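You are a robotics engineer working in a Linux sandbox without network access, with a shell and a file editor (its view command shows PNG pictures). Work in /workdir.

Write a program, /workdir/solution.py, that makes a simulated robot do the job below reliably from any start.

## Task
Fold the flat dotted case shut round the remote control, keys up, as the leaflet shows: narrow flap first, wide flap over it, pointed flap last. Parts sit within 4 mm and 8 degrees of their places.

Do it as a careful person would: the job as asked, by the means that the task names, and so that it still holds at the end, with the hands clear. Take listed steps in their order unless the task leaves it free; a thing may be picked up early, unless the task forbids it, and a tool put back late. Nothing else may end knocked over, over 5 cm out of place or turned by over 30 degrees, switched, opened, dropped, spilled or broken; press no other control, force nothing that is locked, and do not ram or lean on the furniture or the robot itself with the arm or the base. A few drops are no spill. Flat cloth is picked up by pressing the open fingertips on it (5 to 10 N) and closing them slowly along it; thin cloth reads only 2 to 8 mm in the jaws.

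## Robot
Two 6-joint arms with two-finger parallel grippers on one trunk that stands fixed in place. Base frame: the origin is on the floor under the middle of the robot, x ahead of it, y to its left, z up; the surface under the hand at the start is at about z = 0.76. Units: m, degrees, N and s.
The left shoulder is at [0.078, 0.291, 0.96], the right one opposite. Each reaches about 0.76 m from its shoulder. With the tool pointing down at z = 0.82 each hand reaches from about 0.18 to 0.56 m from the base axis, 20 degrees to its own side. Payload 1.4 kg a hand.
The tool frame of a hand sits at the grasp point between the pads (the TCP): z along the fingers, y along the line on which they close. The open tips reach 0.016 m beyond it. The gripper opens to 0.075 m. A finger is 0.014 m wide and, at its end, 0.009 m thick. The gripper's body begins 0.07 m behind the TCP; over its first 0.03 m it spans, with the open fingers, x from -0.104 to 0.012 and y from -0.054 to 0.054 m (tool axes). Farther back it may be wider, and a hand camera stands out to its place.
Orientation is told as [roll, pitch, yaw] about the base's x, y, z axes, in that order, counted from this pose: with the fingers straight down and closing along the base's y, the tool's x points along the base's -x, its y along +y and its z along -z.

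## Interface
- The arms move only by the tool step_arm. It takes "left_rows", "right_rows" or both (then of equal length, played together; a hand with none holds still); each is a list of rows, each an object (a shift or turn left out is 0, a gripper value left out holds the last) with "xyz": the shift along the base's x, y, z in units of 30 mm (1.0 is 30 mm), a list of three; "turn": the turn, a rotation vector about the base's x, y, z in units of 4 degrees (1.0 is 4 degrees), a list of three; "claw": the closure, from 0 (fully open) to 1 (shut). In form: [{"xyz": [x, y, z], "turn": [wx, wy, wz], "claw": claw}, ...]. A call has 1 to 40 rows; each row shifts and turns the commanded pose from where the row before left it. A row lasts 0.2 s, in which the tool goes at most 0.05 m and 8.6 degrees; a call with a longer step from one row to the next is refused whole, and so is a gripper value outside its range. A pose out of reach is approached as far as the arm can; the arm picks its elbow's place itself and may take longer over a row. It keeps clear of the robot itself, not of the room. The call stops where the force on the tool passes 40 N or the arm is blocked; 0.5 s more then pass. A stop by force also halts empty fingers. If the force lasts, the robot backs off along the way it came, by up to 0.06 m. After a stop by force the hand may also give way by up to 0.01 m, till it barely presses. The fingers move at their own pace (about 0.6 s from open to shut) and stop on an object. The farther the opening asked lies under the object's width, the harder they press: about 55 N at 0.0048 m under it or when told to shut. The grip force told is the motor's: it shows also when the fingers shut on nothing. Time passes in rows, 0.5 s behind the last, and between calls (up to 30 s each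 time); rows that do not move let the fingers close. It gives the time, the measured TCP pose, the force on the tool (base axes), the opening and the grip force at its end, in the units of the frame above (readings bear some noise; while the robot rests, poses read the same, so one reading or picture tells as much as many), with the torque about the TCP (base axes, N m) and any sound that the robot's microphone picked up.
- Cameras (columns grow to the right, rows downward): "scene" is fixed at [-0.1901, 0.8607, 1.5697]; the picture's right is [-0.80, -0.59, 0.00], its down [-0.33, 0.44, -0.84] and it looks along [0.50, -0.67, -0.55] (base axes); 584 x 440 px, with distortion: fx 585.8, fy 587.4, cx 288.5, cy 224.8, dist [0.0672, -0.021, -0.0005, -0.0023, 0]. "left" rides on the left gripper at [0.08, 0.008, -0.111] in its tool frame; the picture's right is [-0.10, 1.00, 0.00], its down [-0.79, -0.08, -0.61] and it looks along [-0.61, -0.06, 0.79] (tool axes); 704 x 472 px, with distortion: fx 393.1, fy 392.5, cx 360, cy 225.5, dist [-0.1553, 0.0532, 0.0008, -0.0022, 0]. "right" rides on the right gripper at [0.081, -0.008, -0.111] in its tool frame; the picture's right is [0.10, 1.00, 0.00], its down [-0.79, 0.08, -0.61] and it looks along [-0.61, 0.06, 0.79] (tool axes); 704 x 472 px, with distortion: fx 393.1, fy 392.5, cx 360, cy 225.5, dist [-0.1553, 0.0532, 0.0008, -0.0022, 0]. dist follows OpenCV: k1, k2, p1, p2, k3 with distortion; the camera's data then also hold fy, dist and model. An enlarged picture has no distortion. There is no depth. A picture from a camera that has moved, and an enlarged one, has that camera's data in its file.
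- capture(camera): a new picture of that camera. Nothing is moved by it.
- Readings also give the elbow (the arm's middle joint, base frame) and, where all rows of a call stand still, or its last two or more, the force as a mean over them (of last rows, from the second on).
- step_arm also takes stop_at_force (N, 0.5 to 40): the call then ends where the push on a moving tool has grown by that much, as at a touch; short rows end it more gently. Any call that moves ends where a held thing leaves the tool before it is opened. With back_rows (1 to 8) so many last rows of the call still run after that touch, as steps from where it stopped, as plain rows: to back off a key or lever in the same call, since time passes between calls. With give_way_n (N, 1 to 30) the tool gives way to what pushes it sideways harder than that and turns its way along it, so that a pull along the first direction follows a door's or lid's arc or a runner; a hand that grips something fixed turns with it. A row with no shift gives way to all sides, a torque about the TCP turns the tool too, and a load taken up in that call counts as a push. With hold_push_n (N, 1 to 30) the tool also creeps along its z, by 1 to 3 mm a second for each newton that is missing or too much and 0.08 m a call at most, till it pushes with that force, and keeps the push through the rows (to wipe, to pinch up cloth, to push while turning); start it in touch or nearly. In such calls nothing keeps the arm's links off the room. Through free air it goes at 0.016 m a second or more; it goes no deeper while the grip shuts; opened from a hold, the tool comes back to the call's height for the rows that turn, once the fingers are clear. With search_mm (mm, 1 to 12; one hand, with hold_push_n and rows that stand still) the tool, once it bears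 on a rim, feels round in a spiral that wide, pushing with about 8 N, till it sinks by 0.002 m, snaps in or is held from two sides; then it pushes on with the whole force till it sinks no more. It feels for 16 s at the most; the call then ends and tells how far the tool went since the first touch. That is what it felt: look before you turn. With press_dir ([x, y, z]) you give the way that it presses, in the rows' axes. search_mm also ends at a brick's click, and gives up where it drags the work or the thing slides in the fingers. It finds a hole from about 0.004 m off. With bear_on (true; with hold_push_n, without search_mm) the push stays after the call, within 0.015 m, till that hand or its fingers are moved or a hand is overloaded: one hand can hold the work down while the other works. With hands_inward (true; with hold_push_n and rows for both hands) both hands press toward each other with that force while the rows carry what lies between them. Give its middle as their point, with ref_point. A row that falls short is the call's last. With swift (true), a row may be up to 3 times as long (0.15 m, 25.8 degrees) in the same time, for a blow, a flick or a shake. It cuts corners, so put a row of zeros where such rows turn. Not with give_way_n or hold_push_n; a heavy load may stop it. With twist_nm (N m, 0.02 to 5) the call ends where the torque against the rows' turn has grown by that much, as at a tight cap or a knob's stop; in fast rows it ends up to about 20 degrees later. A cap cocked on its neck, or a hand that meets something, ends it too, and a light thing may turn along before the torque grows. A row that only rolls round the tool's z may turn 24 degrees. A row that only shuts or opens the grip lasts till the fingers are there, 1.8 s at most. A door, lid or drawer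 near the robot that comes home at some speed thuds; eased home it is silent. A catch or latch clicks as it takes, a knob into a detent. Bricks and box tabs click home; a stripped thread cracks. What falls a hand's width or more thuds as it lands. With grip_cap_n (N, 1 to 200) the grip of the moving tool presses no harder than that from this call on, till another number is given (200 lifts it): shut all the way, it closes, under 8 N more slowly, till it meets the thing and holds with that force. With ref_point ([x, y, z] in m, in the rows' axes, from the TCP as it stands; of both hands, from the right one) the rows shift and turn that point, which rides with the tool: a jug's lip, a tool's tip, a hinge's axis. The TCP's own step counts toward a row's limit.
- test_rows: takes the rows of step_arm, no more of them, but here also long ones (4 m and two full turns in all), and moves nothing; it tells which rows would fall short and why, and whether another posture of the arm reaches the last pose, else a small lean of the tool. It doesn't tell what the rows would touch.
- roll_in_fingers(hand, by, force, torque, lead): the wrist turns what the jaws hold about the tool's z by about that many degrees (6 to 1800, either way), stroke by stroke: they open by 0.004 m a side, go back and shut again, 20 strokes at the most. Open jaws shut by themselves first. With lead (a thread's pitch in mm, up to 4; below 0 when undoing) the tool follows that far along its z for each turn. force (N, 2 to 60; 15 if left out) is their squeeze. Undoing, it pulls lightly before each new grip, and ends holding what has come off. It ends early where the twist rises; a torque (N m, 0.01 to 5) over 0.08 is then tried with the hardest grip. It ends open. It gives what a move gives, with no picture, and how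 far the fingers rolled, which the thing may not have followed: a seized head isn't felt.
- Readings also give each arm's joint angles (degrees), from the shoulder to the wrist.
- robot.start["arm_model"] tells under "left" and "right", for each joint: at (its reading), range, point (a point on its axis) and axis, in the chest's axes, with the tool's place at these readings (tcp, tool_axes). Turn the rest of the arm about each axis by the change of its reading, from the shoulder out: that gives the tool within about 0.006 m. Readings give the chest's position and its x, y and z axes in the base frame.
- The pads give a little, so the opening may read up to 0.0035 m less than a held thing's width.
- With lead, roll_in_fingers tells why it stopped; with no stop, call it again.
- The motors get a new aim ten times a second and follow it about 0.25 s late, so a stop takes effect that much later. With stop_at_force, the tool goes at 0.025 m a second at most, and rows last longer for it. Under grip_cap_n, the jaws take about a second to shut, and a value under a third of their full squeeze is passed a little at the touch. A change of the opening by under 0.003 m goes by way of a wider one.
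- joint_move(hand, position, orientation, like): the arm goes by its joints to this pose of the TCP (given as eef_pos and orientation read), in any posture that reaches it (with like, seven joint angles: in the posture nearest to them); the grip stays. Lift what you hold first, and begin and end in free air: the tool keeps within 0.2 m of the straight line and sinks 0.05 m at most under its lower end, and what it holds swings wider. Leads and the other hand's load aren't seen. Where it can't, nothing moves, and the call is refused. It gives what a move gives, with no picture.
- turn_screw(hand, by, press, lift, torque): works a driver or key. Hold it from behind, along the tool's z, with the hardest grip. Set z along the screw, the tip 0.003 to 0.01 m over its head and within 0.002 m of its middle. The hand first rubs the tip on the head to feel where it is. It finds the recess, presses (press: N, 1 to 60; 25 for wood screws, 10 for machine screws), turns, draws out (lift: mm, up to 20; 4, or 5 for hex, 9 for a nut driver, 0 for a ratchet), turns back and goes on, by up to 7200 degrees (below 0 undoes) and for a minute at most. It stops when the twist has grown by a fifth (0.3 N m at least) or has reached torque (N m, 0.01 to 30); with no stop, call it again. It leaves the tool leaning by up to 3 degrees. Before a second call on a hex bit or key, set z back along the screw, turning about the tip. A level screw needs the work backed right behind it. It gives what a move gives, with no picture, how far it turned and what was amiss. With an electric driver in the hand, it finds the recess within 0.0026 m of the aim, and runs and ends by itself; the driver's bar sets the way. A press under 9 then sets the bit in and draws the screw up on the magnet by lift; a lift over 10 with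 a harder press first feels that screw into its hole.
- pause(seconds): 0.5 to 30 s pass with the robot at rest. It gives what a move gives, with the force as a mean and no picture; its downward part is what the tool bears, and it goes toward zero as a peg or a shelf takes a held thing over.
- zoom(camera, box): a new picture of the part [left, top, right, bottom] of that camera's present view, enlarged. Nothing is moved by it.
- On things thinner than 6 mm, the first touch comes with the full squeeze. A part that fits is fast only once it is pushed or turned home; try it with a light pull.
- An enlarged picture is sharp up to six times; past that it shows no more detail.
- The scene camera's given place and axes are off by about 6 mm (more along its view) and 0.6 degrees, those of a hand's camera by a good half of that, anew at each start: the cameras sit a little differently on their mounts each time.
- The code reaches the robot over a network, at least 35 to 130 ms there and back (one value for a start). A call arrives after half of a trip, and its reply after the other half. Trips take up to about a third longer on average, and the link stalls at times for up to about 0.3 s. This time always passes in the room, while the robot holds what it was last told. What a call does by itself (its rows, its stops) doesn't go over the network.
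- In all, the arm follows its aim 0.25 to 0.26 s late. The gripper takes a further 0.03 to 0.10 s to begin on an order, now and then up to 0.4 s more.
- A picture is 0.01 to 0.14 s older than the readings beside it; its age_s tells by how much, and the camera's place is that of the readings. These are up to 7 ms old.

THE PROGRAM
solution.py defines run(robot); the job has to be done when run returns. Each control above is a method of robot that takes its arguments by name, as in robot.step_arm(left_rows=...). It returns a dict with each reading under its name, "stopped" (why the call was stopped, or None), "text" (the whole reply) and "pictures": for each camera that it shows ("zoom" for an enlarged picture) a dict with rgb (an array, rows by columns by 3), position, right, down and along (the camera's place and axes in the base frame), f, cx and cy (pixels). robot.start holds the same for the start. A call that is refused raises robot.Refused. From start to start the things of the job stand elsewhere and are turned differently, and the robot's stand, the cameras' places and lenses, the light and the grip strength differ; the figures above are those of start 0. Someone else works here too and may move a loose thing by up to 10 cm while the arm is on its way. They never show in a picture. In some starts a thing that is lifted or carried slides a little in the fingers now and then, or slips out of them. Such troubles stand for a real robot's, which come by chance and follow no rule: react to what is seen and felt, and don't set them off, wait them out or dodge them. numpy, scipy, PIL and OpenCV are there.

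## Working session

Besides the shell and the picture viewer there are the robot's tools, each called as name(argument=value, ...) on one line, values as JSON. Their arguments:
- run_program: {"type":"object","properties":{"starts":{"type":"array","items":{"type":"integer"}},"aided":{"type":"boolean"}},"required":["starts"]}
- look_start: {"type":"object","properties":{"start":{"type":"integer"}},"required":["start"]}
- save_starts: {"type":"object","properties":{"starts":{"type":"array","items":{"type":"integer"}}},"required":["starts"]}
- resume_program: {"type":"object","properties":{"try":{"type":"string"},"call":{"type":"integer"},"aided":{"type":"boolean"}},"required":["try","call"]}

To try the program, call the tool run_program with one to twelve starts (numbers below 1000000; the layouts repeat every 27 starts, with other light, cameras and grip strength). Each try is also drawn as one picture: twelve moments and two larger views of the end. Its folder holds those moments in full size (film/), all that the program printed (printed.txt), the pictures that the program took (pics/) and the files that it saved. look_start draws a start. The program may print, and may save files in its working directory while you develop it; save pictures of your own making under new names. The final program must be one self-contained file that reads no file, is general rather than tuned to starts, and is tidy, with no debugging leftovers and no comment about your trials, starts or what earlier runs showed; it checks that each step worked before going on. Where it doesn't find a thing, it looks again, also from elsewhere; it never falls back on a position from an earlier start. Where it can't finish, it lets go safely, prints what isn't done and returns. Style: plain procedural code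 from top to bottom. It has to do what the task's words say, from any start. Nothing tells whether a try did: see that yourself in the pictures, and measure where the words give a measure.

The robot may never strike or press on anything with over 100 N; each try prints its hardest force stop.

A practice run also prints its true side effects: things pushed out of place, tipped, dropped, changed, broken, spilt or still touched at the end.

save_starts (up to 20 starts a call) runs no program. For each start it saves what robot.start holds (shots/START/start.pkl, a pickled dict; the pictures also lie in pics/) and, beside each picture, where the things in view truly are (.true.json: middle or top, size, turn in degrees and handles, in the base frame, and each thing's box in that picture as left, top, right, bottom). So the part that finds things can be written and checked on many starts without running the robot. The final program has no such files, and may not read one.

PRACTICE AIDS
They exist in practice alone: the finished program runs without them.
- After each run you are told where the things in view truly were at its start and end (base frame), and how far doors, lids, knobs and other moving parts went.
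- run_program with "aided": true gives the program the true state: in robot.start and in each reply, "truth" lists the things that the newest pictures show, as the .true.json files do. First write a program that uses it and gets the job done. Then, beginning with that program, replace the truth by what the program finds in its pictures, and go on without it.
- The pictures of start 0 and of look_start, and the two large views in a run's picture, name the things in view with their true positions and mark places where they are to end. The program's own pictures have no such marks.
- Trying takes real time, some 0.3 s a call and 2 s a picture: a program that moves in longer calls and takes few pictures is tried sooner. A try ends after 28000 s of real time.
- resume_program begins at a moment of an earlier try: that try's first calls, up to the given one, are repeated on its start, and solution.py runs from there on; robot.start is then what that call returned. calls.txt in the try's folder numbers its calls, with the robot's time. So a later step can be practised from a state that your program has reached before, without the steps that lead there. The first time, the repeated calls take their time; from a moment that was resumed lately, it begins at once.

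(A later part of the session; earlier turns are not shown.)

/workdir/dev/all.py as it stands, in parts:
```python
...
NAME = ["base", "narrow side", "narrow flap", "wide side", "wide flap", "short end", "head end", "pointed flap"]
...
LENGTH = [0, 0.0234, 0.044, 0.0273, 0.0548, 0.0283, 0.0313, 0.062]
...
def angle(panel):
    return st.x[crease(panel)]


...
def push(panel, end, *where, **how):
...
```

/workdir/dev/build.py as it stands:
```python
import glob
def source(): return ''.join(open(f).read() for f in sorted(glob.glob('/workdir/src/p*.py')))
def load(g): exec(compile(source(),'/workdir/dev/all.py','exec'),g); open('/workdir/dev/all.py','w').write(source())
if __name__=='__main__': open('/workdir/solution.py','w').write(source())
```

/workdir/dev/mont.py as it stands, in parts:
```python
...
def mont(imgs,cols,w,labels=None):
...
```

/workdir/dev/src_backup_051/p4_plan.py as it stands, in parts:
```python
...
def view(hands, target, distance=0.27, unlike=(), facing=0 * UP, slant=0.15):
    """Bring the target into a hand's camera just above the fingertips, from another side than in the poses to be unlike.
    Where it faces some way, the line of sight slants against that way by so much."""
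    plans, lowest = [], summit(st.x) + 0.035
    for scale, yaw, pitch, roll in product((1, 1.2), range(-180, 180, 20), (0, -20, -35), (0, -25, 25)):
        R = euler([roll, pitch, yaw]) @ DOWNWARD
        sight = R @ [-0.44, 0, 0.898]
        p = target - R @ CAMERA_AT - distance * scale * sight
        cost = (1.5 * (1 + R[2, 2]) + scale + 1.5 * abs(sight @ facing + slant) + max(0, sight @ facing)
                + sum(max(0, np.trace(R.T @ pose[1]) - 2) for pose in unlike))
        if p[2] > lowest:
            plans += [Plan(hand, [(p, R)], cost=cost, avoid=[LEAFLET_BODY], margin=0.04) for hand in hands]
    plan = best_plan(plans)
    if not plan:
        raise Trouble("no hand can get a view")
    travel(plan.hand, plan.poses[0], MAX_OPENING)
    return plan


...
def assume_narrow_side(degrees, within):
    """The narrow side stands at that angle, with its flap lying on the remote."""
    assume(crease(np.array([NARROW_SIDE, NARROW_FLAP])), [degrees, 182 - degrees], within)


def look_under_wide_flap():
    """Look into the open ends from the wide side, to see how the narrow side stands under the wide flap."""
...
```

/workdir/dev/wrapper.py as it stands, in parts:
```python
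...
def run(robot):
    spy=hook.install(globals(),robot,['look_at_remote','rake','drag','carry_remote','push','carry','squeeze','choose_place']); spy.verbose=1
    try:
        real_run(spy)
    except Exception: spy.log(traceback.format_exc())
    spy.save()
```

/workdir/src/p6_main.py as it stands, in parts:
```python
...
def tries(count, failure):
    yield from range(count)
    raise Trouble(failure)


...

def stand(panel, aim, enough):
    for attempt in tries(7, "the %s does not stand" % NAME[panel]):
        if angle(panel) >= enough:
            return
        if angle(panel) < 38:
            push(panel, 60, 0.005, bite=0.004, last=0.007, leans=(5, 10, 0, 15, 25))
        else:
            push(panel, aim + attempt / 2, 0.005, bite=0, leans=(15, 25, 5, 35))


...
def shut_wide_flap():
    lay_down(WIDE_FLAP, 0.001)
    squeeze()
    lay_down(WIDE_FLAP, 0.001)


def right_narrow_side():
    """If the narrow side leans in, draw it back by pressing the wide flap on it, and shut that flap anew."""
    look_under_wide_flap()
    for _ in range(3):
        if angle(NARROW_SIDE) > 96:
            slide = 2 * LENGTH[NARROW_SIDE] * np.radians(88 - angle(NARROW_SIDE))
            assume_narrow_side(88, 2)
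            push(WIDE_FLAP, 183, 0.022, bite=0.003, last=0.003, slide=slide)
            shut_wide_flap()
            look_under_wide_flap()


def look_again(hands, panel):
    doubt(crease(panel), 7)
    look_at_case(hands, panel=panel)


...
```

```bash
cd /workdir; python3 - <<'E'
import re
p='src/p6_main.py'; s=open(p).read()
old=s[s.index('def right_narrow_side():'):s.index('def look_again(')]
new='''def right_narrow_side():
    """If the narrow side is not upright, squeeze again; if it leans in, first draw it back with the wide flap."""
    look_under_wide_flap()
    for _ in range(3):
        if 86 < angle(NARROW_SIDE) < 96:
            return
        if angle(NARROW_SIDE) > 90:
            slide = 2 * LENGTH[NARROW_SIDE] * np.radians(88 - angle(NARROW_SIDE))
            assume_narrow_side(88, 2)
            push(WIDE_FLAP, 183, 0.022, bite=0.003, last=0.003, slide=slide)
        shut_wide_flap()
        look_under_wide_flap()


'''
open(p,'w').write(s.replace(old,new))
p='src/p4_plan.py'; s=open(p).read()
old='''    """Bring the target into a hand's camera just above the fingertips, from another side than in the poses to be unlike.
    Where it faces some way, the line of sight slants against that way by so much."""'''
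assert old in s
new='''    """Bring the target into a hand's camera just above the fingertips, from another side than in the poses unlike.
    Where it faces some way, the line of sight slants against that way by so much."""'''
open(p,'w').write(s.replace(old,new))
E
python3 dev/build.py; cp solution.py dev/final_052.py; awk 'length>120' solution.py; grep -n "open(\|pickle\|truth\|import \|print(" solution.py; python3 -m pyflakes solution.py 2>&1 | head; python3 -c "import ast;ast.parse(open('solution.py').read())"; wc solution.py; python3 -c "print(2160%27)"
```

```text
7:from itertools import product
8:from types import SimpleNamespace
10:import cv2
11:import numpy as np
12:from numpy.linalg import norm
13:from scipy.spatial import ConvexHull
14:from scipy.spatial.transform import Rotation
1858:            print("Setback:", setback)
1872:        print("Not done: " + ", ".join(step.__name__.replace("_", " ") for step in steps))
1874:        print("The case is shut. As last seen, the folds are off by up to %.0f degrees and the remote by %.1f mm."
python3.13: No module named pyflakes
 1875 10933 83902 solution.py
0
```

run_program(starts=[2161,2163,2165,2167,2168,2169])

```text
start 2161: the program ran to its end; ended at 737 s after 331 calls; force stops 0; side effects: none; picture: runs/052_start2161/film.png
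truly, at the start (base frame, m): red dotted remote case middle [0.548, 0.14, 0.762], turned -139.0 degrees; remote control middle [0.474, -0.167, 0.769], turned -139.0 degrees; remote case pointed flap middle [0.439, 0.044, 0.78], turned to 14.0 degrees (shut 90.0, open 0.0); remote case head end middle [0.467, 0.068, 0.765], turned to 13.5 degrees (shut 90.0, open 0.0); remote case narrow flap middle [0.503, 0.192, 0.777], turned to 13.9 degrees (shut 90.0, open 0.0); remote case narrow side middle [0.523, 0.169, 0.764], turned to 13.1 degrees (shut 90.0, open 0.0); yellow striped lining middle [0.101, -0.362, 0.78]; pressing board middle [0.101, -0.356, 0.768], turned -135.0 degrees; remote case wide side middle [0.575, 0.11, 0.765], turned to 12.7 degrees (shut 90.0, open 0.0); red dotted remote cover middle [0.361, -0.501, 0.831]; remote case wide flap middle [0.6, 0.081, 0.78], turned to 13.9 degrees (shut 90.0, open 0.0); presser foot middle [0.334, -0.531, 0.896], slid to 0.0022 (shut 0.0, open 0.011); remote case short end middle [0.628, 0.21, 0.765], turned to 14.0 degrees (shut 90.0, open 0.0); leaflet middle [0.706, -0.004, 0.893], turned -137.0 degrees
truly, at the end (base frame, m): foot pressure screw middle [0.336, -0.532, 1.018], turned to 120.0 degrees (shut 0.0, open 240.0); take-up lever middle [0.345, -0.537, 0.987], slid to 0.0 (shut -0.001, open 0.04); needle bar middle [0.323, -0.521, 0.955], slid to 0.0 (shut -0.001, open 0.028); presser foot middle [0.334, -0.531, 0.896], slid to 0.0022 (shut 0.0, open 0.011); thread tension nut middle [0.376, -0.53, 0.912], turned to 120.0 degrees (shut 0.0, open 240.0); red dotted remote cover middle [0.361, -0.501, 0.831]; sewing machine middle [0.223, -0.644, 0.913], turned to -0.0 degrees (shut 0.0, open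 48.0); yellow striped lining middle [0.101, -0.362, 0.78]; pressing board middle [0.101, -0.356, 0.768], turned -135.0 degrees; stitch length lever middle [0.126, -0.65, 0.908], slid to 0.027 (shut 0.0, open 0.041); bed latch middle [0.089, -0.624, 0.83], turned to 0.0 degrees (shut 0.0, open 90.0); hand wheel middle [0.104, -0.745, 0.978], turned to 0.0 degrees (shut 0.0, open 360.0)
truly, parts that move: remote case pointed flap turns from 90 (shut) to 0 (open) degrees: 14 at the start, 12.8 to 89.5 on the way, 89.4 at the end; remote case head end turns from 90 (shut) to 0 (open) degrees: 13.5 at the start, 3 to 91.2 on the way, 91.1 at the end; remote case narrow flap turns from 90 (shut) to 0 (open) degrees: 13.9 at the start, 13.7 to 96.7 on the way, 95.1 at the end; remote case narrow side turns from 90 (shut) to 0 (open) degrees: 13.1 at the start, 10.4 to 88.7 on the way, 88.7 at the end; remote case wide side turns from 90 (shut) to 0 (open) degrees: 12.7 at the start, 2.9 to 94.3 on the way, 92 at the end; remote case wide flap turns from 90 (shut) to 0 (open) degrees: 13.9 at the start, 13.3 to 88.4 on the way, 88.4 at the end; presser foot slides from 0 (shut) to 11 (open) mm: 2.2 at the start, 2.2 to 2.2 on the way, 2.2 at the end; remote case short end turns from 90 (shut) to 0 (open) degrees: 14 at the start, 13.6 to 91.2 on the way, 90.6 at the end
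The case is shut. As last seen, the folds are off by up to 4 degrees and the remote by 1.6 mm.

start 2163: the program ran to its end; ended at 1029 s after 380 calls; force stops 0; side effects: none; picture: runs/052_start2163/film.png
truly, at the start (base frame, m): red dotted remote case middle [0.526, 0.073, 0.762], turned -146.0 degrees; remote control middle [0.419, -0.248, 0.769], turned 49.0 degrees; remote case pointed flap middle [0.405, -0.008, 0.78], turned to 14.0 degrees (shut 90.0, open 0.0); remote case narrow flap middle [0.488, 0.131, 0.777], turned to 13.9 degrees (shut 90.0, open 0.0); remote case head end middle [0.436, 0.013, 0.765], turned to 13.5 degrees (shut 90.0, open 0.0); remote case narrow side middle [0.505, 0.105, 0.764], turned to 13.1 degrees (shut 90.0, open 0.0); remote case wide side middle [0.549, 0.039, 0.765], turned to 12.7 degrees (shut 90.0, open 0.0); remote case wide flap middle [0.57, 0.008, 0.78], turned to 13.9 degrees (shut 90.0, open 0.0); remote case short end middle [0.615, 0.132, 0.765], turned to 14.0 degrees (shut 90.0, open 0.0); yellow striped lining middle [0.061, -0.405, 0.78]; pressing board middle [0.06, -0.4, 0.768], turned -135.0 degrees; thread tension nut middle [0.341, -0.566, 0.912], turned to 120.0 degrees (shut 0.0, open 240.0); red dotted remote cover middle [0.326, -0.536, 0.831]; presser foot middle [0.298, -0.567, 0.896], slid to 0.0022 (shut 0.0, open 0.011); leaflet middle [0.701, -0.041, 0.893], turned -132.0 degrees; presser foot lever middle [0.328, -0.6, 0.924], turned to -0.0 degrees (shut 0.0, open 70.0)
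truly, at the end (base frame, m): foot pressure screw middle [0.3, -0.568, 1.018], turned to 120.0 degrees (shut 0.0, open 240.0); take-up lever middle [0.309, -0.572, 0.987], slid to 0.0 (shut -0.001, open 0.04); needle bar middle [0.288, -0.556, 0.955], slid to 0.0 (shut -0.001, open 0.028); thread tension nut middle [0.341, -0.566, 0.912], turned to 120.0 degrees (shut 0.0, open 240.0); presser foot middle [0.298, -0.567, 0.896], slid to 0.0022 (shut 0.0, open 0.011); presser foot lever middle [0.328, -0.6, 0.924], turned to -0.0 degrees (shut 0.0, open 70.0); red dotted remote cover middle [0.326, -0.536, 0.831]; yellow striped lining middle [0.061, -0.405, 0.78]; sewing machine middle [0.188, -0.679, 0.913], turned to -0.0 degrees (shut 0.0, open 48.0); pressing board middle [0.06, -0.4, 0.768], turned -135.0 degrees; stitch length lever middle [0.09, -0.686, 0.908], slid to 0.027 (shut 0.0, open 0.041)
truly, parts that move: remote case pointed flap turns from 90 (shut) to 0 (open) degrees: 14 at the start, 12.5 to 89.6 on the way, 89.6 at the end; remote case narrow flap turns from 90 (shut) to 0 (open) degrees: 13.9 at the start, 11.9 to 95.5 on the way, 93.2 at the end; remote case head end turns from 90 (shut) to 0 (open) degrees: 13.5 at the start, 1.1 to 91.2 on the way, 90.9 at the end; remote case narrow side turns from 90 (shut) to 0 (open) degrees: 13.1 at the start, -0.1 to 90.6 on the way, 90.6 at the end; remote case wide side turns from 90 (shut) to 0 (open) degrees: 12.7 at the start, -0 to 91.9 on the way, 91 at the end; remote case wide flap turns from 90 (shut) to 0 (open) degrees: 13.9 at the start, 10.7 to 89.5 on the way, 89.4 at the end; remote case short end turns from 90 (shut) to 0 (open) degrees: 14 at the start, 13.6 to 91.2 on the way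, 90.6 at the end; thread tension nut turns from 0 (shut) to 240 (open) degrees: 120 at the start, 120 to 120 on the way, 120 at the end
The case is shut. As last seen, the folds are off by up to 2 degrees and the remote by 1.6 mm.

start 2165: the program ran to its end; ended at 1000 s after 437 calls; force stops 0; side effects: none; picture: runs/052_start2165/film.png
truly, at the start (base frame, m): red dotted remote case middle [0.431, 0.104, 0.762], turned -68.0 degrees; remote control middle [0.583, -0.108, 0.769], turned -17.0 degrees; remote case short end middle [0.391, 0.203, 0.765], turned to 14.0 degrees (shut 90.0, open 0.0); remote case narrow flap middle [0.367, 0.078, 0.778], turned to 14.0 degrees (shut 90.0, open 0.0); remote case narrow side middle [0.395, 0.09, 0.765], turned to 13.8 degrees (shut 90.0, open 0.0); remote case wide side middle [0.468, 0.12, 0.765], turned to 13.7 degrees (shut 90.0, open 0.0); remote case wide flap middle [0.503, 0.134, 0.781], turned to 14.0 degrees (shut 90.0, open 0.0); yellow striped lining middle [0.483, -0.409, 0.78]; pressing board middle [0.479, -0.406, 0.768], turned -90.0 degrees; remote case head end middle [0.472, 0.004, 0.765], turned to 13.9 degrees (shut 90.0, open 0.0); remote case pointed flap middle [0.486, -0.03, 0.781], turned to 14.0 degrees (shut 90.0, open 0.0); leaflet middle [0.719, 0.234, 0.893], turned -89.0 degrees
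truly, at the end (base frame, m): red dotted remote case middle [0.407, 0.094, 0.762], turned -131.0 degrees; yellow striped lining middle [0.483, -0.409, 0.78]; pressing board middle [0.479, -0.406, 0.768], turned -90.0 degrees
truly, parts that move: remote case short end turns from 90 (shut) to 0 (open) degrees: 14 at the start, 13.5 to 91.2 on the way, 90.5 at the end; remote case narrow flap turns from 90 (shut) to 0 (open) degrees: 14 at the start, 13.3 to 91.8 on the way, 90.7 at the end; remote case narrow side turns from 90 (shut) to 0 (open) degrees: 13.8 at the start, -0.1 to 95.5 on the way, 92.2 at the end; remote case wide side turns from 90 (shut) to 0 (open) degrees: 13.7 at the start, -3 to 102.3 on the way, 92 at the end; remote case wide flap turns from 90 (shut) to 0 (open) degrees: 14 at the start, 8 to 88.6 on the way, 88.5 at the end; remote case head end turns from 90 (shut) to 0 (open) degrees: 13.9 at the start, 5.5 to 91.2 on the way, 91.2 at the end; remote case pointed flap turns from 90 (shut) to 0 (open) degrees: 14 at the start, 12.1 to 89.5 on the way, 89.4 at the end; thread tension nut turns from 0 (shut) to 240 (open) degrees: 120 at the start, 120 to 120 on the way, 120 at the end
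The case is shut. As last seen, the folds are off by up to 3 degrees and the remote by 0.8 mm.

start 2167: the program ran to its end; ended at 840 s after 355 calls; force stops 0; side effects: none; picture: runs/052_start2167/film.png
truly, at the start (base frame, m): red dotted remote case middle [0.512, 0.051, 0.762], turned -133.0 degrees; remote control middle [0.504, -0.255, 0.769], turned -35.0 degrees; needle bar middle [0.359, -0.486, 0.955], slid to 0.0 (shut -0.001, open 0.028); foot pressure screw middle [0.371, -0.497, 1.018], turned to 120.0 degrees (shut 0.0, open 240.0); sewing machine middle [0.259, -0.608, 0.913], turned to -0.0 degrees (shut 0.0, open 48.0); presser foot middle [0.369, -0.496, 0.896], slid to 0.0022 (shut 0.0, open 0.011); presser foot lever middle [0.399, -0.529, 0.924], turned to -0.0 degrees (shut 0.0, open 70.0); stitch length lever middle [0.161, -0.615, 0.908], slid to 0.027 (shut 0.0, open 0.041); thread tension nut middle [0.411, -0.495, 0.912], turned to 120.0 degrees (shut 0.0, open 240.0); red dotted remote cover middle [0.396, -0.465, 0.831]; bed latch middle [0.124, -0.588, 0.83], turned to 0.0 degrees (shut 0.0, open 90.0); remote case narrow flap middle [0.461, 0.098, 0.777], turned to 13.9 degrees (shut 90.0, open 0.0); hand wheel middle [0.139, -0.709, 0.978], turned to 0.0 degrees (shut 0.0, open 360.0); sewing machine base middle [0.268, -0.587, 0.792], turned -135.0 degrees; remote case narrow side middle [0.484, 0.077, 0.764], turned to 13.1 degrees (shut 90.0, open 0.0); remote case pointed flap middle [0.414, -0.056, 0.78], turned to 14.0 degrees (shut 90.0, open 0.0)
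truly, at the end (base frame, m): red dotted remote case middle [0.473, 0.029, 0.762], turned -139.0 degrees; foot pressure screw middle [0.371, -0.497, 1.018], turned to 120.0 degrees (shut 0.0, open 240.0); needle bar middle [0.359, -0.486, 0.955], slid to 0.0 (shut -0.001, open 0.028); presser foot middle [0.369, -0.496, 0.896], slid to 0.0022 (shut 0.0, open 0.011); thread tension nut middle [0.411, -0.495, 0.912], turned to 120.0 degrees (shut 0.0, open 240.0); presser foot lever middle [0.399, -0.529, 0.924], turned to -0.0 degrees (shut 0.0, open 70.0); sewing machine middle [0.259, -0.608, 0.913], turned to -0.0 degrees (shut 0.0, open 48.0); stitch length lever middle [0.161, -0.615, 0.908], slid to 0.027 (shut 0.0, open 0.041); red dotted remote cover middle [0.396, -0.465, 0.831]; yellow striped lining middle [0.138, -0.327, 0.78]; pressing board middle [0.138, -0.321, 0.768], turned -136.0 degrees; bed latch middle [0.124, -0.588, 0.83], turned to 0.0 degrees (shut 0.0, open 90.0); hand wheel middle [0.139, -0.709, 0.978], turned to 0.0 degrees (shut 0.0, open 360.0); sewing machine base middle [0.268, -0.587, 0.792], turned -135.0 degrees
truly, parts that move: needle bar slides from -1 (shut) to 28 (open) mm: 0 at the start, 0 to 0 on the way, 0 at the end; foot pressure screw turns from 0 (shut) to 240 (open) degrees: 120 at the start, 120 to 120 on the way, 120 at the end; sewing machine turns from 0 (shut) to 48 (open) degrees: -0 at the start, -0 to -0 on the way, -0 at the end; presser foot slides from 0 (shut) to 11 (open) mm: 2.2 at the start, 2.2 to 2.2 on the way, 2.2 at the end; presser foot lever turns from 0 (shut) to 70 (open) degrees: -0 at the start, -0 to -0 on the way, -0 at the end; stitch length lever slides from 0 (shut) to 41 (open) mm: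 27 at the start, 27 to 27 on the way, 27 at the end; thread tension nut turns from 0 (shut) to 240 (open) degrees: 120 at the start, 120 to 120 on the way, 120 at the end; bed latch turns from 0 (shut) to 90 (open) degrees: 0 at the start, 0 to 0 on the way, 0 at the end
The case is shut. As last seen, the folds are off by up to 2 degrees and the remote by 1.8 mm.

start 2168: the program ran to its end; ended at 818 s after 350 calls; force stops 0; side effects: none; picture: runs/052_start2168/film.png
truly, at the start (base frame, m): red dotted remote case middle [0.533, 0.126, 0.762], turned -171.0 degrees; remote control middle [0.547, -0.155, 0.769], turned 61.0 degrees; remote case pointed flap middle [0.389, 0.104, 0.78], turned to 14.0 degrees (shut 90.0, open 0.0); yellow striped lining middle [0.202, -0.264, 0.78]; remote case head end middle [0.426, 0.11, 0.765], turned to 13.5 degrees (shut 90.0, open 0.0); pressing board middle [0.202, -0.258, 0.768], turned -135.0 degrees; needle bar middle [0.429, -0.415, 0.955], slid to 0.0 (shut -0.001, open 0.028); remote case narrow flap middle [0.522, 0.195, 0.777], turned to 13.9 degrees (shut 90.0, open 0.0); remote case narrow side middle [0.527, 0.164, 0.764], turned to 13.1 degrees (shut 90.0, open 0.0); foot pressure screw middle [0.441, -0.426, 1.018], turned to 120.0 degrees (shut 0.0, open 240.0); presser foot middle [0.44, -0.425, 0.896], slid to 0.0022 (shut 0.0, open 0.011); red dotted remote cover middle [0.467, -0.395, 0.831]; remote case wide flap middle [0.544, 0.049, 0.78], turned to 13.9 degrees (shut 90.0, open 0.0); remote case wide side middle [0.539, 0.086, 0.765], turned to 12.7 degrees (shut 90.0, open 0.0); thread tension nut middle [0.482, -0.424, 0.912], turned to 120.0 degrees (shut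 0.0, open 240.0); presser foot lever middle [0.469, -0.459, 0.924], turned to -0.0 degrees (shut 0.0, open 70.0)
truly, at the end (base frame, m): foot pressure screw middle [0.441, -0.426, 1.018], turned to 120.0 degrees (shut 0.0, open 240.0); red thread spool middle [0.276, -0.573, 1.033], turned -135.0 degrees; needle bar middle [0.429, -0.415, 0.955], slid to 0.0 (shut -0.001, open 0.028); stitch length lever middle [0.232, -0.544, 0.908], slid to 0.027 (shut 0.0, open 0.041); sewing machine middle [0.329, -0.538, 0.913], turned to -0.0 degrees (shut 0.0, open 48.0); presser foot middle [0.44, -0.425, 0.896], slid to 0.0022 (shut 0.0, open 0.011); presser foot lever middle [0.469, -0.459, 0.924], turned to -0.0 degrees (shut 0.0, open 70.0); thread tension nut middle [0.482, -0.424, 0.912], turned to 120.0 degrees (shut 0.0, open 240.0); hand wheel middle [0.21, -0.639, 0.978], turned to 0.0 degrees (shut 0.0, open 360.0); bed latch middle [0.194, -0.518, 0.83], turned to 0.0 degrees (shut 0.0, open 90.0); yellow striped lining middle [0.202, -0.264, 0.78]; pressing board middle [0.202, -0.258, 0.768], turned -135.0 degrees; red dotted remote cover middle [0.467, -0.395, 0.831]; sewing machine base middle [0.339, -0.517, 0.792], turned -135.0 degrees; accessory box lid middle [0.191, -0.655, 0.827], turned to -0.0 degrees (shut 0.0, open 125.0)
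truly, parts that move: remote case pointed flap turns from 90 (shut) to 0 (open) degrees: 14 at the start, 12.4 to 89.7 on the way, 89.7 at the end; remote case head end turns from 90 (shut) to 0 (open) degrees: 13.5 at the start, 1.6 to 91.3 on the way, 90.9 at the end; needle bar slides from -1 (shut) to 28 (open) mm: 0 at the start, 0 to 0 on the way, 0 at the end; remote case narrow flap turns from 90 (shut) to 0 (open) degrees: 13.9 at the start, 13.5 to 96.1 on the way, 90.2 at the end; remote case narrow side turns from 90 (shut) to 0 (open) degrees: 13.1 at the start, 11 to 93.5 on the way, 93.5 at the end; foot pressure screw turns from 0 (shut) to 240 (open) degrees: 120 at the start, 120 to 120 on the way, 120 at the end; presser foot slides from 0 (shut) to 11 (open) mm: 2.2 at the start, 2.2 to 2.2 on the way, 2.2 at the end; remote case wide flap turns from 90 (shut) to 0 (open) degrees: 13.9 at the start, 8 to 90.1 on the way, 90 at the end
The case is shut. As last seen, the folds are off by up to 3 degrees and the remote by 2.5 mm.

start 2169: the program ran to its end; ended at 1025 s after 456 calls; force stops 0; side effects: none; picture: runs/052_start2169/film.png
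truly, at the start (base frame, m): red dotted remote case middle [0.536, 0.074, 0.762], turned -163.0 degrees; remote control middle [0.472, -0.199, 0.769], turned 69.0 degrees; needle bar middle [0.394, -0.521, 0.955], slid to 0.0 (shut -0.001, open 0.028); foot pressure screw middle [0.406, -0.532, 1.018], turned to 120.0 degrees (shut 0.0, open 240.0); presser foot middle [0.404, -0.531, 0.896], slid to 0.0022 (shut 0.0, open 0.011); sewing machine middle [0.294, -0.644, 0.913], turned to -0.0 degrees (shut 0.0, open 48.0); stitch length lever middle [0.196, -0.65, 0.908], slid to 0.027 (shut 0.0, open 0.041); red dotted remote cover middle [0.432, -0.501, 0.831]; yellow striped lining middle [0.149, -0.385, 0.78]; bed latch middle [0.159, -0.624, 0.83], turned to 0.0 degrees (shut 0.0, open 90.0); pressing board middle [0.149, -0.379, 0.768], turned -136.0 degrees; sewing machine base middle [0.304, -0.623, 0.792], turned -135.0 degrees; hand wheel middle [0.174, -0.745, 0.978], turned to 0.0 degrees (shut 0.0, open 360.0); accessory box lid middle [0.155, -0.761, 0.827], turned to -0.0 degrees (shut 0.0, open 125.0)
truly, at the end (base frame, m): foot pressure screw middle [0.406, -0.532, 1.018], turned to 120.0 degrees (shut 0.0, open 240.0); needle bar middle [0.394, -0.521, 0.955], slid to 0.0 (shut -0.001, open 0.028); presser foot middle [0.404, -0.531, 0.896], slid to 0.0022 (shut 0.0, open 0.011); thread tension nut middle [0.447, -0.531, 0.912], turned to 120.0 degrees (shut 0.0, open 240.0); yellow striped lining middle [0.149, -0.385, 0.78]; pressing board middle [0.149, -0.379, 0.768], turned -136.0 degrees; sewing machine middle [0.294, -0.644, 0.913], turned to -0.0 degrees (shut 0.0, open 48.0); stitch length lever middle [0.196, -0.65, 0.908], slid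 to 0.027 (shut 0.0, open 0.041); red dotted remote cover middle [0.432, -0.501, 0.831]; bed latch middle [0.159, -0.624, 0.83], turned to 0.0 degrees (shut 0.0, open 90.0); hand wheel middle [0.174, -0.745, 0.978], turned to 0.0 degrees (shut 0.0, open 360.0)
truly, parts that move: needle bar slides from -1 (shut) to 28 (open) mm: 0 at the start, 0 to 0 on the way, 0 at the end; foot pressure screw turns from 0 (shut) to 240 (open) degrees: 120 at the start, 120 to 120 on the way, 120 at the end; presser foot slides from 0 (shut) to 11 (open) mm: 2.2 at the start, 2.2 to 2.2 on the way, 2.2 at the end; sewing machine turns from 0 (shut) to 48 (open) degrees: -0 at the start, -0 to -0 on the way, -0 at the end; stitch length lever slides from 0 (shut) to 41 (open) mm: 27 at the start, 27 to 27 on the way, 27 at the end; bed latch turns from 0 (shut) to 90 (open) degrees: 0 at the start, 0 to 0 on the way, 0 at the end; hand wheel turns from 0 (shut) to 360 (open) degrees: 0 at the start, 0 to 0 on the way, 0 at the end; accessory box lid turns from 0 (shut) to 125 (open) degrees: -0 at the start, -0 to -0 on the way, -0 at the end
Setback: the narrow side does not stand
The case is shut. As last seen, the folds are off by up to 3 degrees and the remote by 1.5 mm.
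```

```bash
cd /workdir; ls runs/052_start2169 runs/052_start2169/film; ls runs/052_start2169/pics | tail -8;  ls runs/052_start2169/pics | wc -l; cat dev/mont.py; cat runs/052_start2169/printed.txt
```

```text
runs/052_start2169:
calls.txt
film
film.png
pics
printed.txt
solution.py

runs/052_start2169/film:
00_0s.png
01_30s.png
02_57s.png
03_125s.png
04_163s.png
05_240s.png
06_302s.png
07_435s.png
08_537s.png
09_742s.png
10_874s.png
11_1025s.png
481_left.json
481_left.png
493_left.json
493_left.png
495_left.json
495_left.png
501_right.json
501_right.png
146
import sys,cv2,numpy as np
def mont(imgs,cols,w,labels=None):
    out=[]
    h=None
    for i,im in enumerate(imgs):
        if isinstance(im,str): im=cv2.imread(im)
        if h is None: h=int(im.shape[0]*w/im.shape[1])
        s=min(w/im.shape[1],h/im.shape[0])
        im2=cv2.resize(im,None,fx=s,fy=s,interpolation=cv2.INTER_AREA if s<1 else cv2.INTER_CUBIC)
        c=np.zeros((h,w,3),np.uint8); c[:min(h,im2.shape[0]),:min(w,im2.shape[1])]=im2[:h,:w]
        if labels: cv2.putText(c,str(labels[i]),(4,16),0,0.55,(0,0,0),3);cv2.putText(c,str(labels[i]),(4,16),0,0.55,(0,255,255),1)
        out.append(c)
    while len(out)%cols: out.append(np.zeros_like(out[0]))
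    return np.vstack([np.hstack(out[i:i+cols]) for i in range(0,len(out),cols)])
if __name__=='__main__':
    import os
    cv2.imwrite(sys.argv[1],mont(sys.argv[4:],int(sys.argv[2]),int(sys.argv[3]),[os.path.basename(f)[:-4] for f in sys.argv[4:]]))
Setback: the narrow side does not stand
The case is shut. As last seen, the folds are off by up to 3 degrees and the remote by 1.5 mm.
```

View /workdir/runs/052_start2169/film.png

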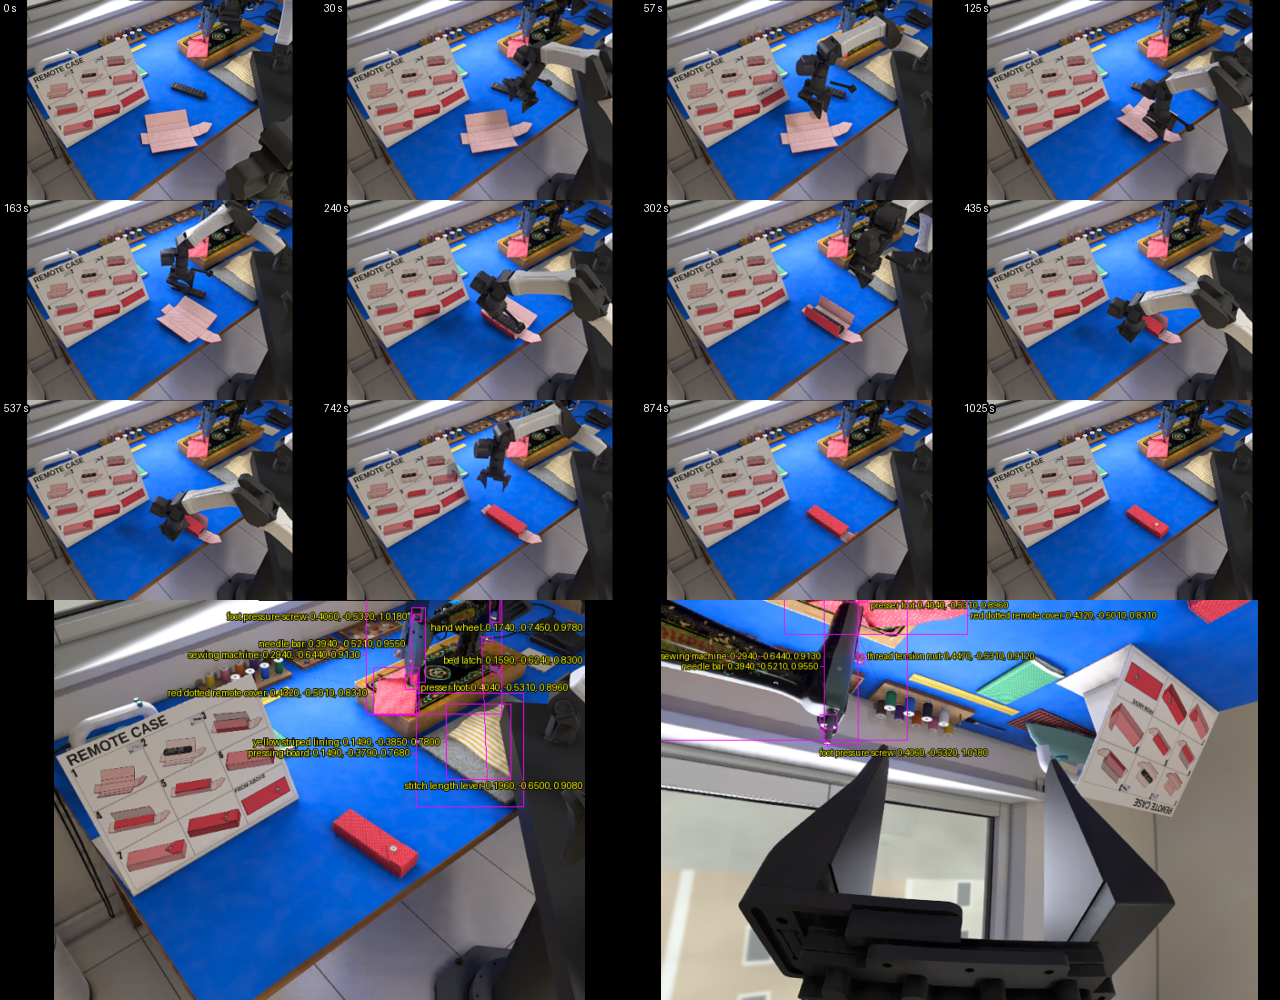

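```bash
cd /workdir; ls runs/052_start2169/pics | grep png | tr '\n' ' '; echo; grep capture runs/052_start2169/calls.txt | awk '{printf "%s:%d ",$1,$2}'; cat runs/052_start2169/pics/481_left.json
```

```text
000_left.png 000_right.png 000_scene.png 001_scene.png 005_scene.png 007_left.png 010_left.png 013_left.png 016_left.png 023_right.png 026_right.png 029_right.png 032_right.png 034_right.png 037_right.png 044_left.png 055_left.png 063_right.png 066_right.png 077_right.png 087_right.png 095_left.png 109_left.png 112_left.png 121_left.png 128_right.png 140_right.png 146_left.png 156_left.png 162_right.png 178_right.png 184_left.png 202_left.png 204_left.png 215_left.png 217_left.png 228_left.png 230_left.png 241_left.png 243_left.png 254_left.png 256_left.png 267_left.png 269_left.png 282_left.png 284_left.png 291_right.png 307_right.png 313_left.png 325_left.png 331_right.png 335_right.png 339_right.png 354_right.png 356_right.png 372_right.png 375_right.png 381_left.png 387_right.png 400_right.png 402_right.png 416_right.png 423_left.png 437_left.png 441_right.png 448_right.png 454_left.png 469_left.png 475_right.png 481_left.png 493_left.png 495_left.png 501_right.png 
1:0 4:7 6:11 8:17 10:24 12:30 17:43 19:50 21:56 23:62 25:66 27:71 32:108 41:130 47:147 49:154 58:180 67:193 73:211 86:235 88:240 96:260 102:277 113:297 118:311 126:337 132:353 147:383 152:396 169:422 171:427 181:446 183:451 193:470 195:476 205:494 207:500 217:519 219:525 229:545 231:551 243:573 245:577 251:595 267:620 272:634 284:655 289:669 293:675 297:683 311:705 313:710 329:734 331:742 337:761 343:779 355:798 357:804 371:824 377:840 391:866 394:879 401:902 407:918 421:941 427:957 433:973 444:992 446:997 452:1013 {"position": [0.3522, -0.0153, 0.9861], "right": [-0.7446, 0.6669, -0.0307], "down":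 [0.5212, 0.6094, 0.5975], "along": [0.4172, 0.4289, -0.8013], "f": 393.1, "cx": 360.0, "cy": 225.5, "fy": 392.5, "dist": [-0.1553, 0.0532, 0.0008, -0.0022, 0], "model": "radial", "age_s": 0.048}
```

```bash
cd /workdir/runs/052_start2169/pics; python3 /workdir/dev/mont.py /tmp/m.png 4 400 1{46,56,62,78,84}_*.png 20{2,4}_*.png 21{5,7}_*.png 228_*.png 241_*.png 254_*.png 267_*.png 28{2,4}_*.png 291_*.png 307_*.png 313_*.png 325_*.png 335_*.png
```

```text
(no output)
```

View /tmp/m.png

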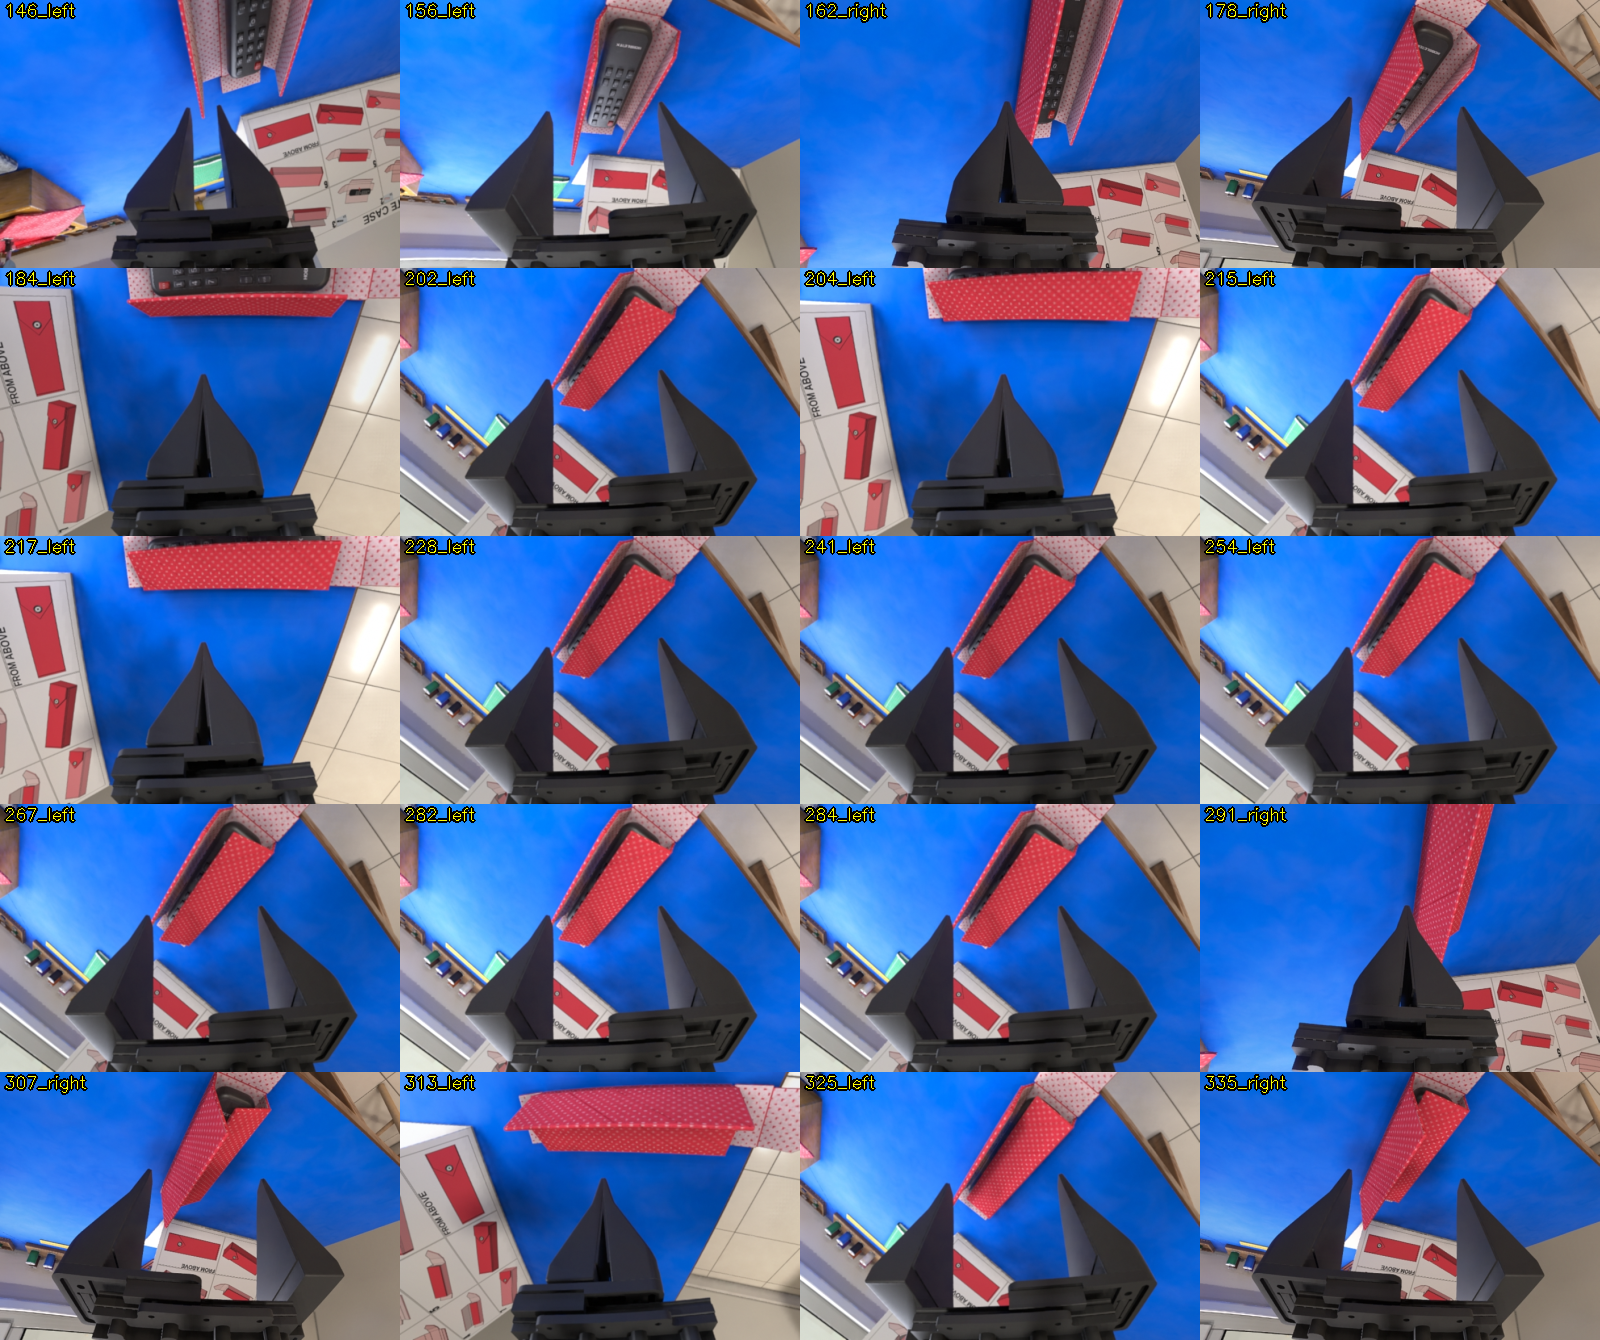

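```bash
cd /workdir; cat > dev/last.py <<'E'
# last hand pictures of unaided tries: python3 dev/last.py out.png run...
import sys,glob,cv2,numpy as np; sys.path.insert(0,'/workdir/dev')
from mont import mont
ims=[];lab=[]
for d in sys.argv[2:]:
    P=sorted(glob.glob(f'/workdir/runs/{d}/pics/*.png'))
    for f in P[-3:]:
        im=cv2.imread(f); b,g,r=im.astype(int).transpose(2,0,1)
        m=((r-g>60)&(r-b>40)).astype(np.uint8); m=cv2.morphologyEx(m,cv2.MORPH_CLOSE,np.ones((7,7)))
        n,l,s,c=cv2.connectedComponentsWithStats(m); k=1+s[1:,4].argmax(); x,y,w,h=s[k,:4]
        cx,cy=x+w//2,y+h//2; W=max(w+30,int((h+30)*1.4)); H=int(W/1.4)
        ims.append(cv2.warpAffine(im,np.float32([[1,0,W/2-cx],[0,1,H/2-cy]]),(W,H))); lab.append(d.split('start')[1]+' '+f.split('/')[-1][:-4])
cv2.imwrite(sys.argv[1],mont(ims,3,430,lab))
E
python3 dev/last.py /tmp/m.png 052_start2167 052_start2168 052_start2169
```

```text
(no output)
```

View /tmp/m.png

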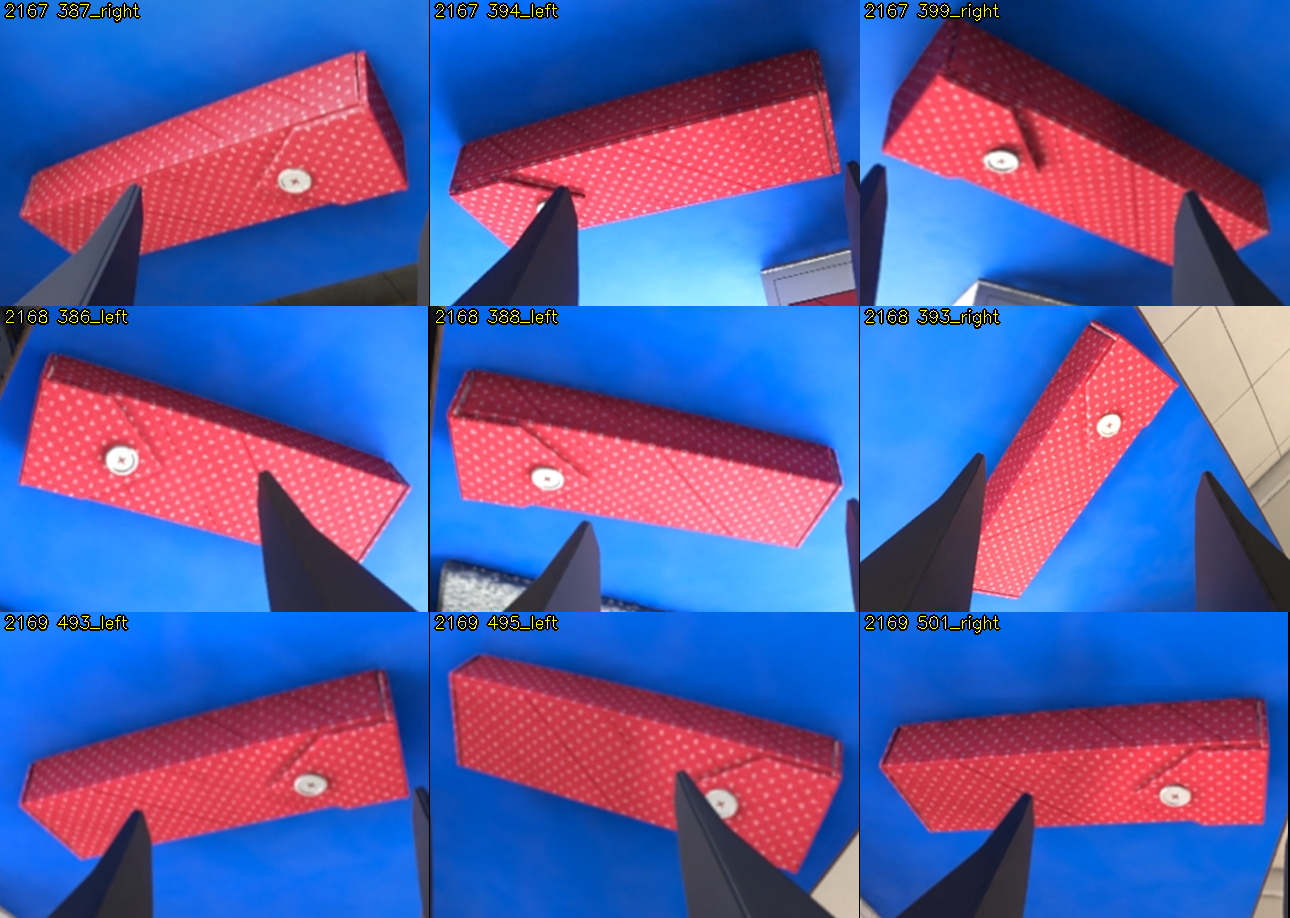

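```bash
cd /workdir; python3 - <<'E'
p='src/p6_main.py'; s=open(p).read()
old='''def stand(panel, aim, enough):
    for attempt in tries(7, "the %s does not stand" % NAME[panel]):
        if angle(panel) >= enough:
'''
assert old in s
new='''def stand(panel, aim, enough):
    """Push a panel toward the angle aim, a little farther each time, until it stands well enough to go on."""
    for attempt in tries(7, "the %s does not stand" % NAME[panel]):
        if angle(panel) >= enough - max(0, attempt - 1) / 2:
'''
open(p,'w').write(s.replace(old,new))
E
python3 dev/build.py; cp solution.py dev/final_053.py; awk 'length>120' solution.py; grep -n '#' solution.py
python3 - <<'E'
import ast,re
s=open('/workdir/solution.py').read(); t=ast.parse(s)
names=[n.name for n in t.body if isinstance(n,(ast.FunctionDef,ast.ClassDef))]
for n in t.body:
    if isinstance(n,ast.Assign):
        for x in n.targets:
            names+=[m.id for m in ast.walk(x) if isinstance(m,ast.Name)]
print('unused:',[n for n in names if len(re.findall(r'\b'+n+r'\b',s))<2])
E
```

```text
23:# ---------------------------------------------------------------- geometry
55:# ---------------------------------------------------------------- the arms
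110:# ---------------------------------------------------------------- what is estimated
145:# ---------------------------------------------------------------- the things as solids
266:# ---------------------------------------------------------------- pictures
617:# ---------------------------------------------------------------- the free part of the table
660:# ---------------------------------------------------------------- moving
800:# ---------------------------------------------------------------- keeping clear
955:# ---------------------------------------------------------------- looking
1212:# ---------------------------------------------------------------- folding
1383:# ---------------------------------------------------------------- moving the case and the remote
1587:# ---------------------------------------------------------------- choosing where to work
1641:# ---------------------------------------------------------------- the job
unused: ['run']
```

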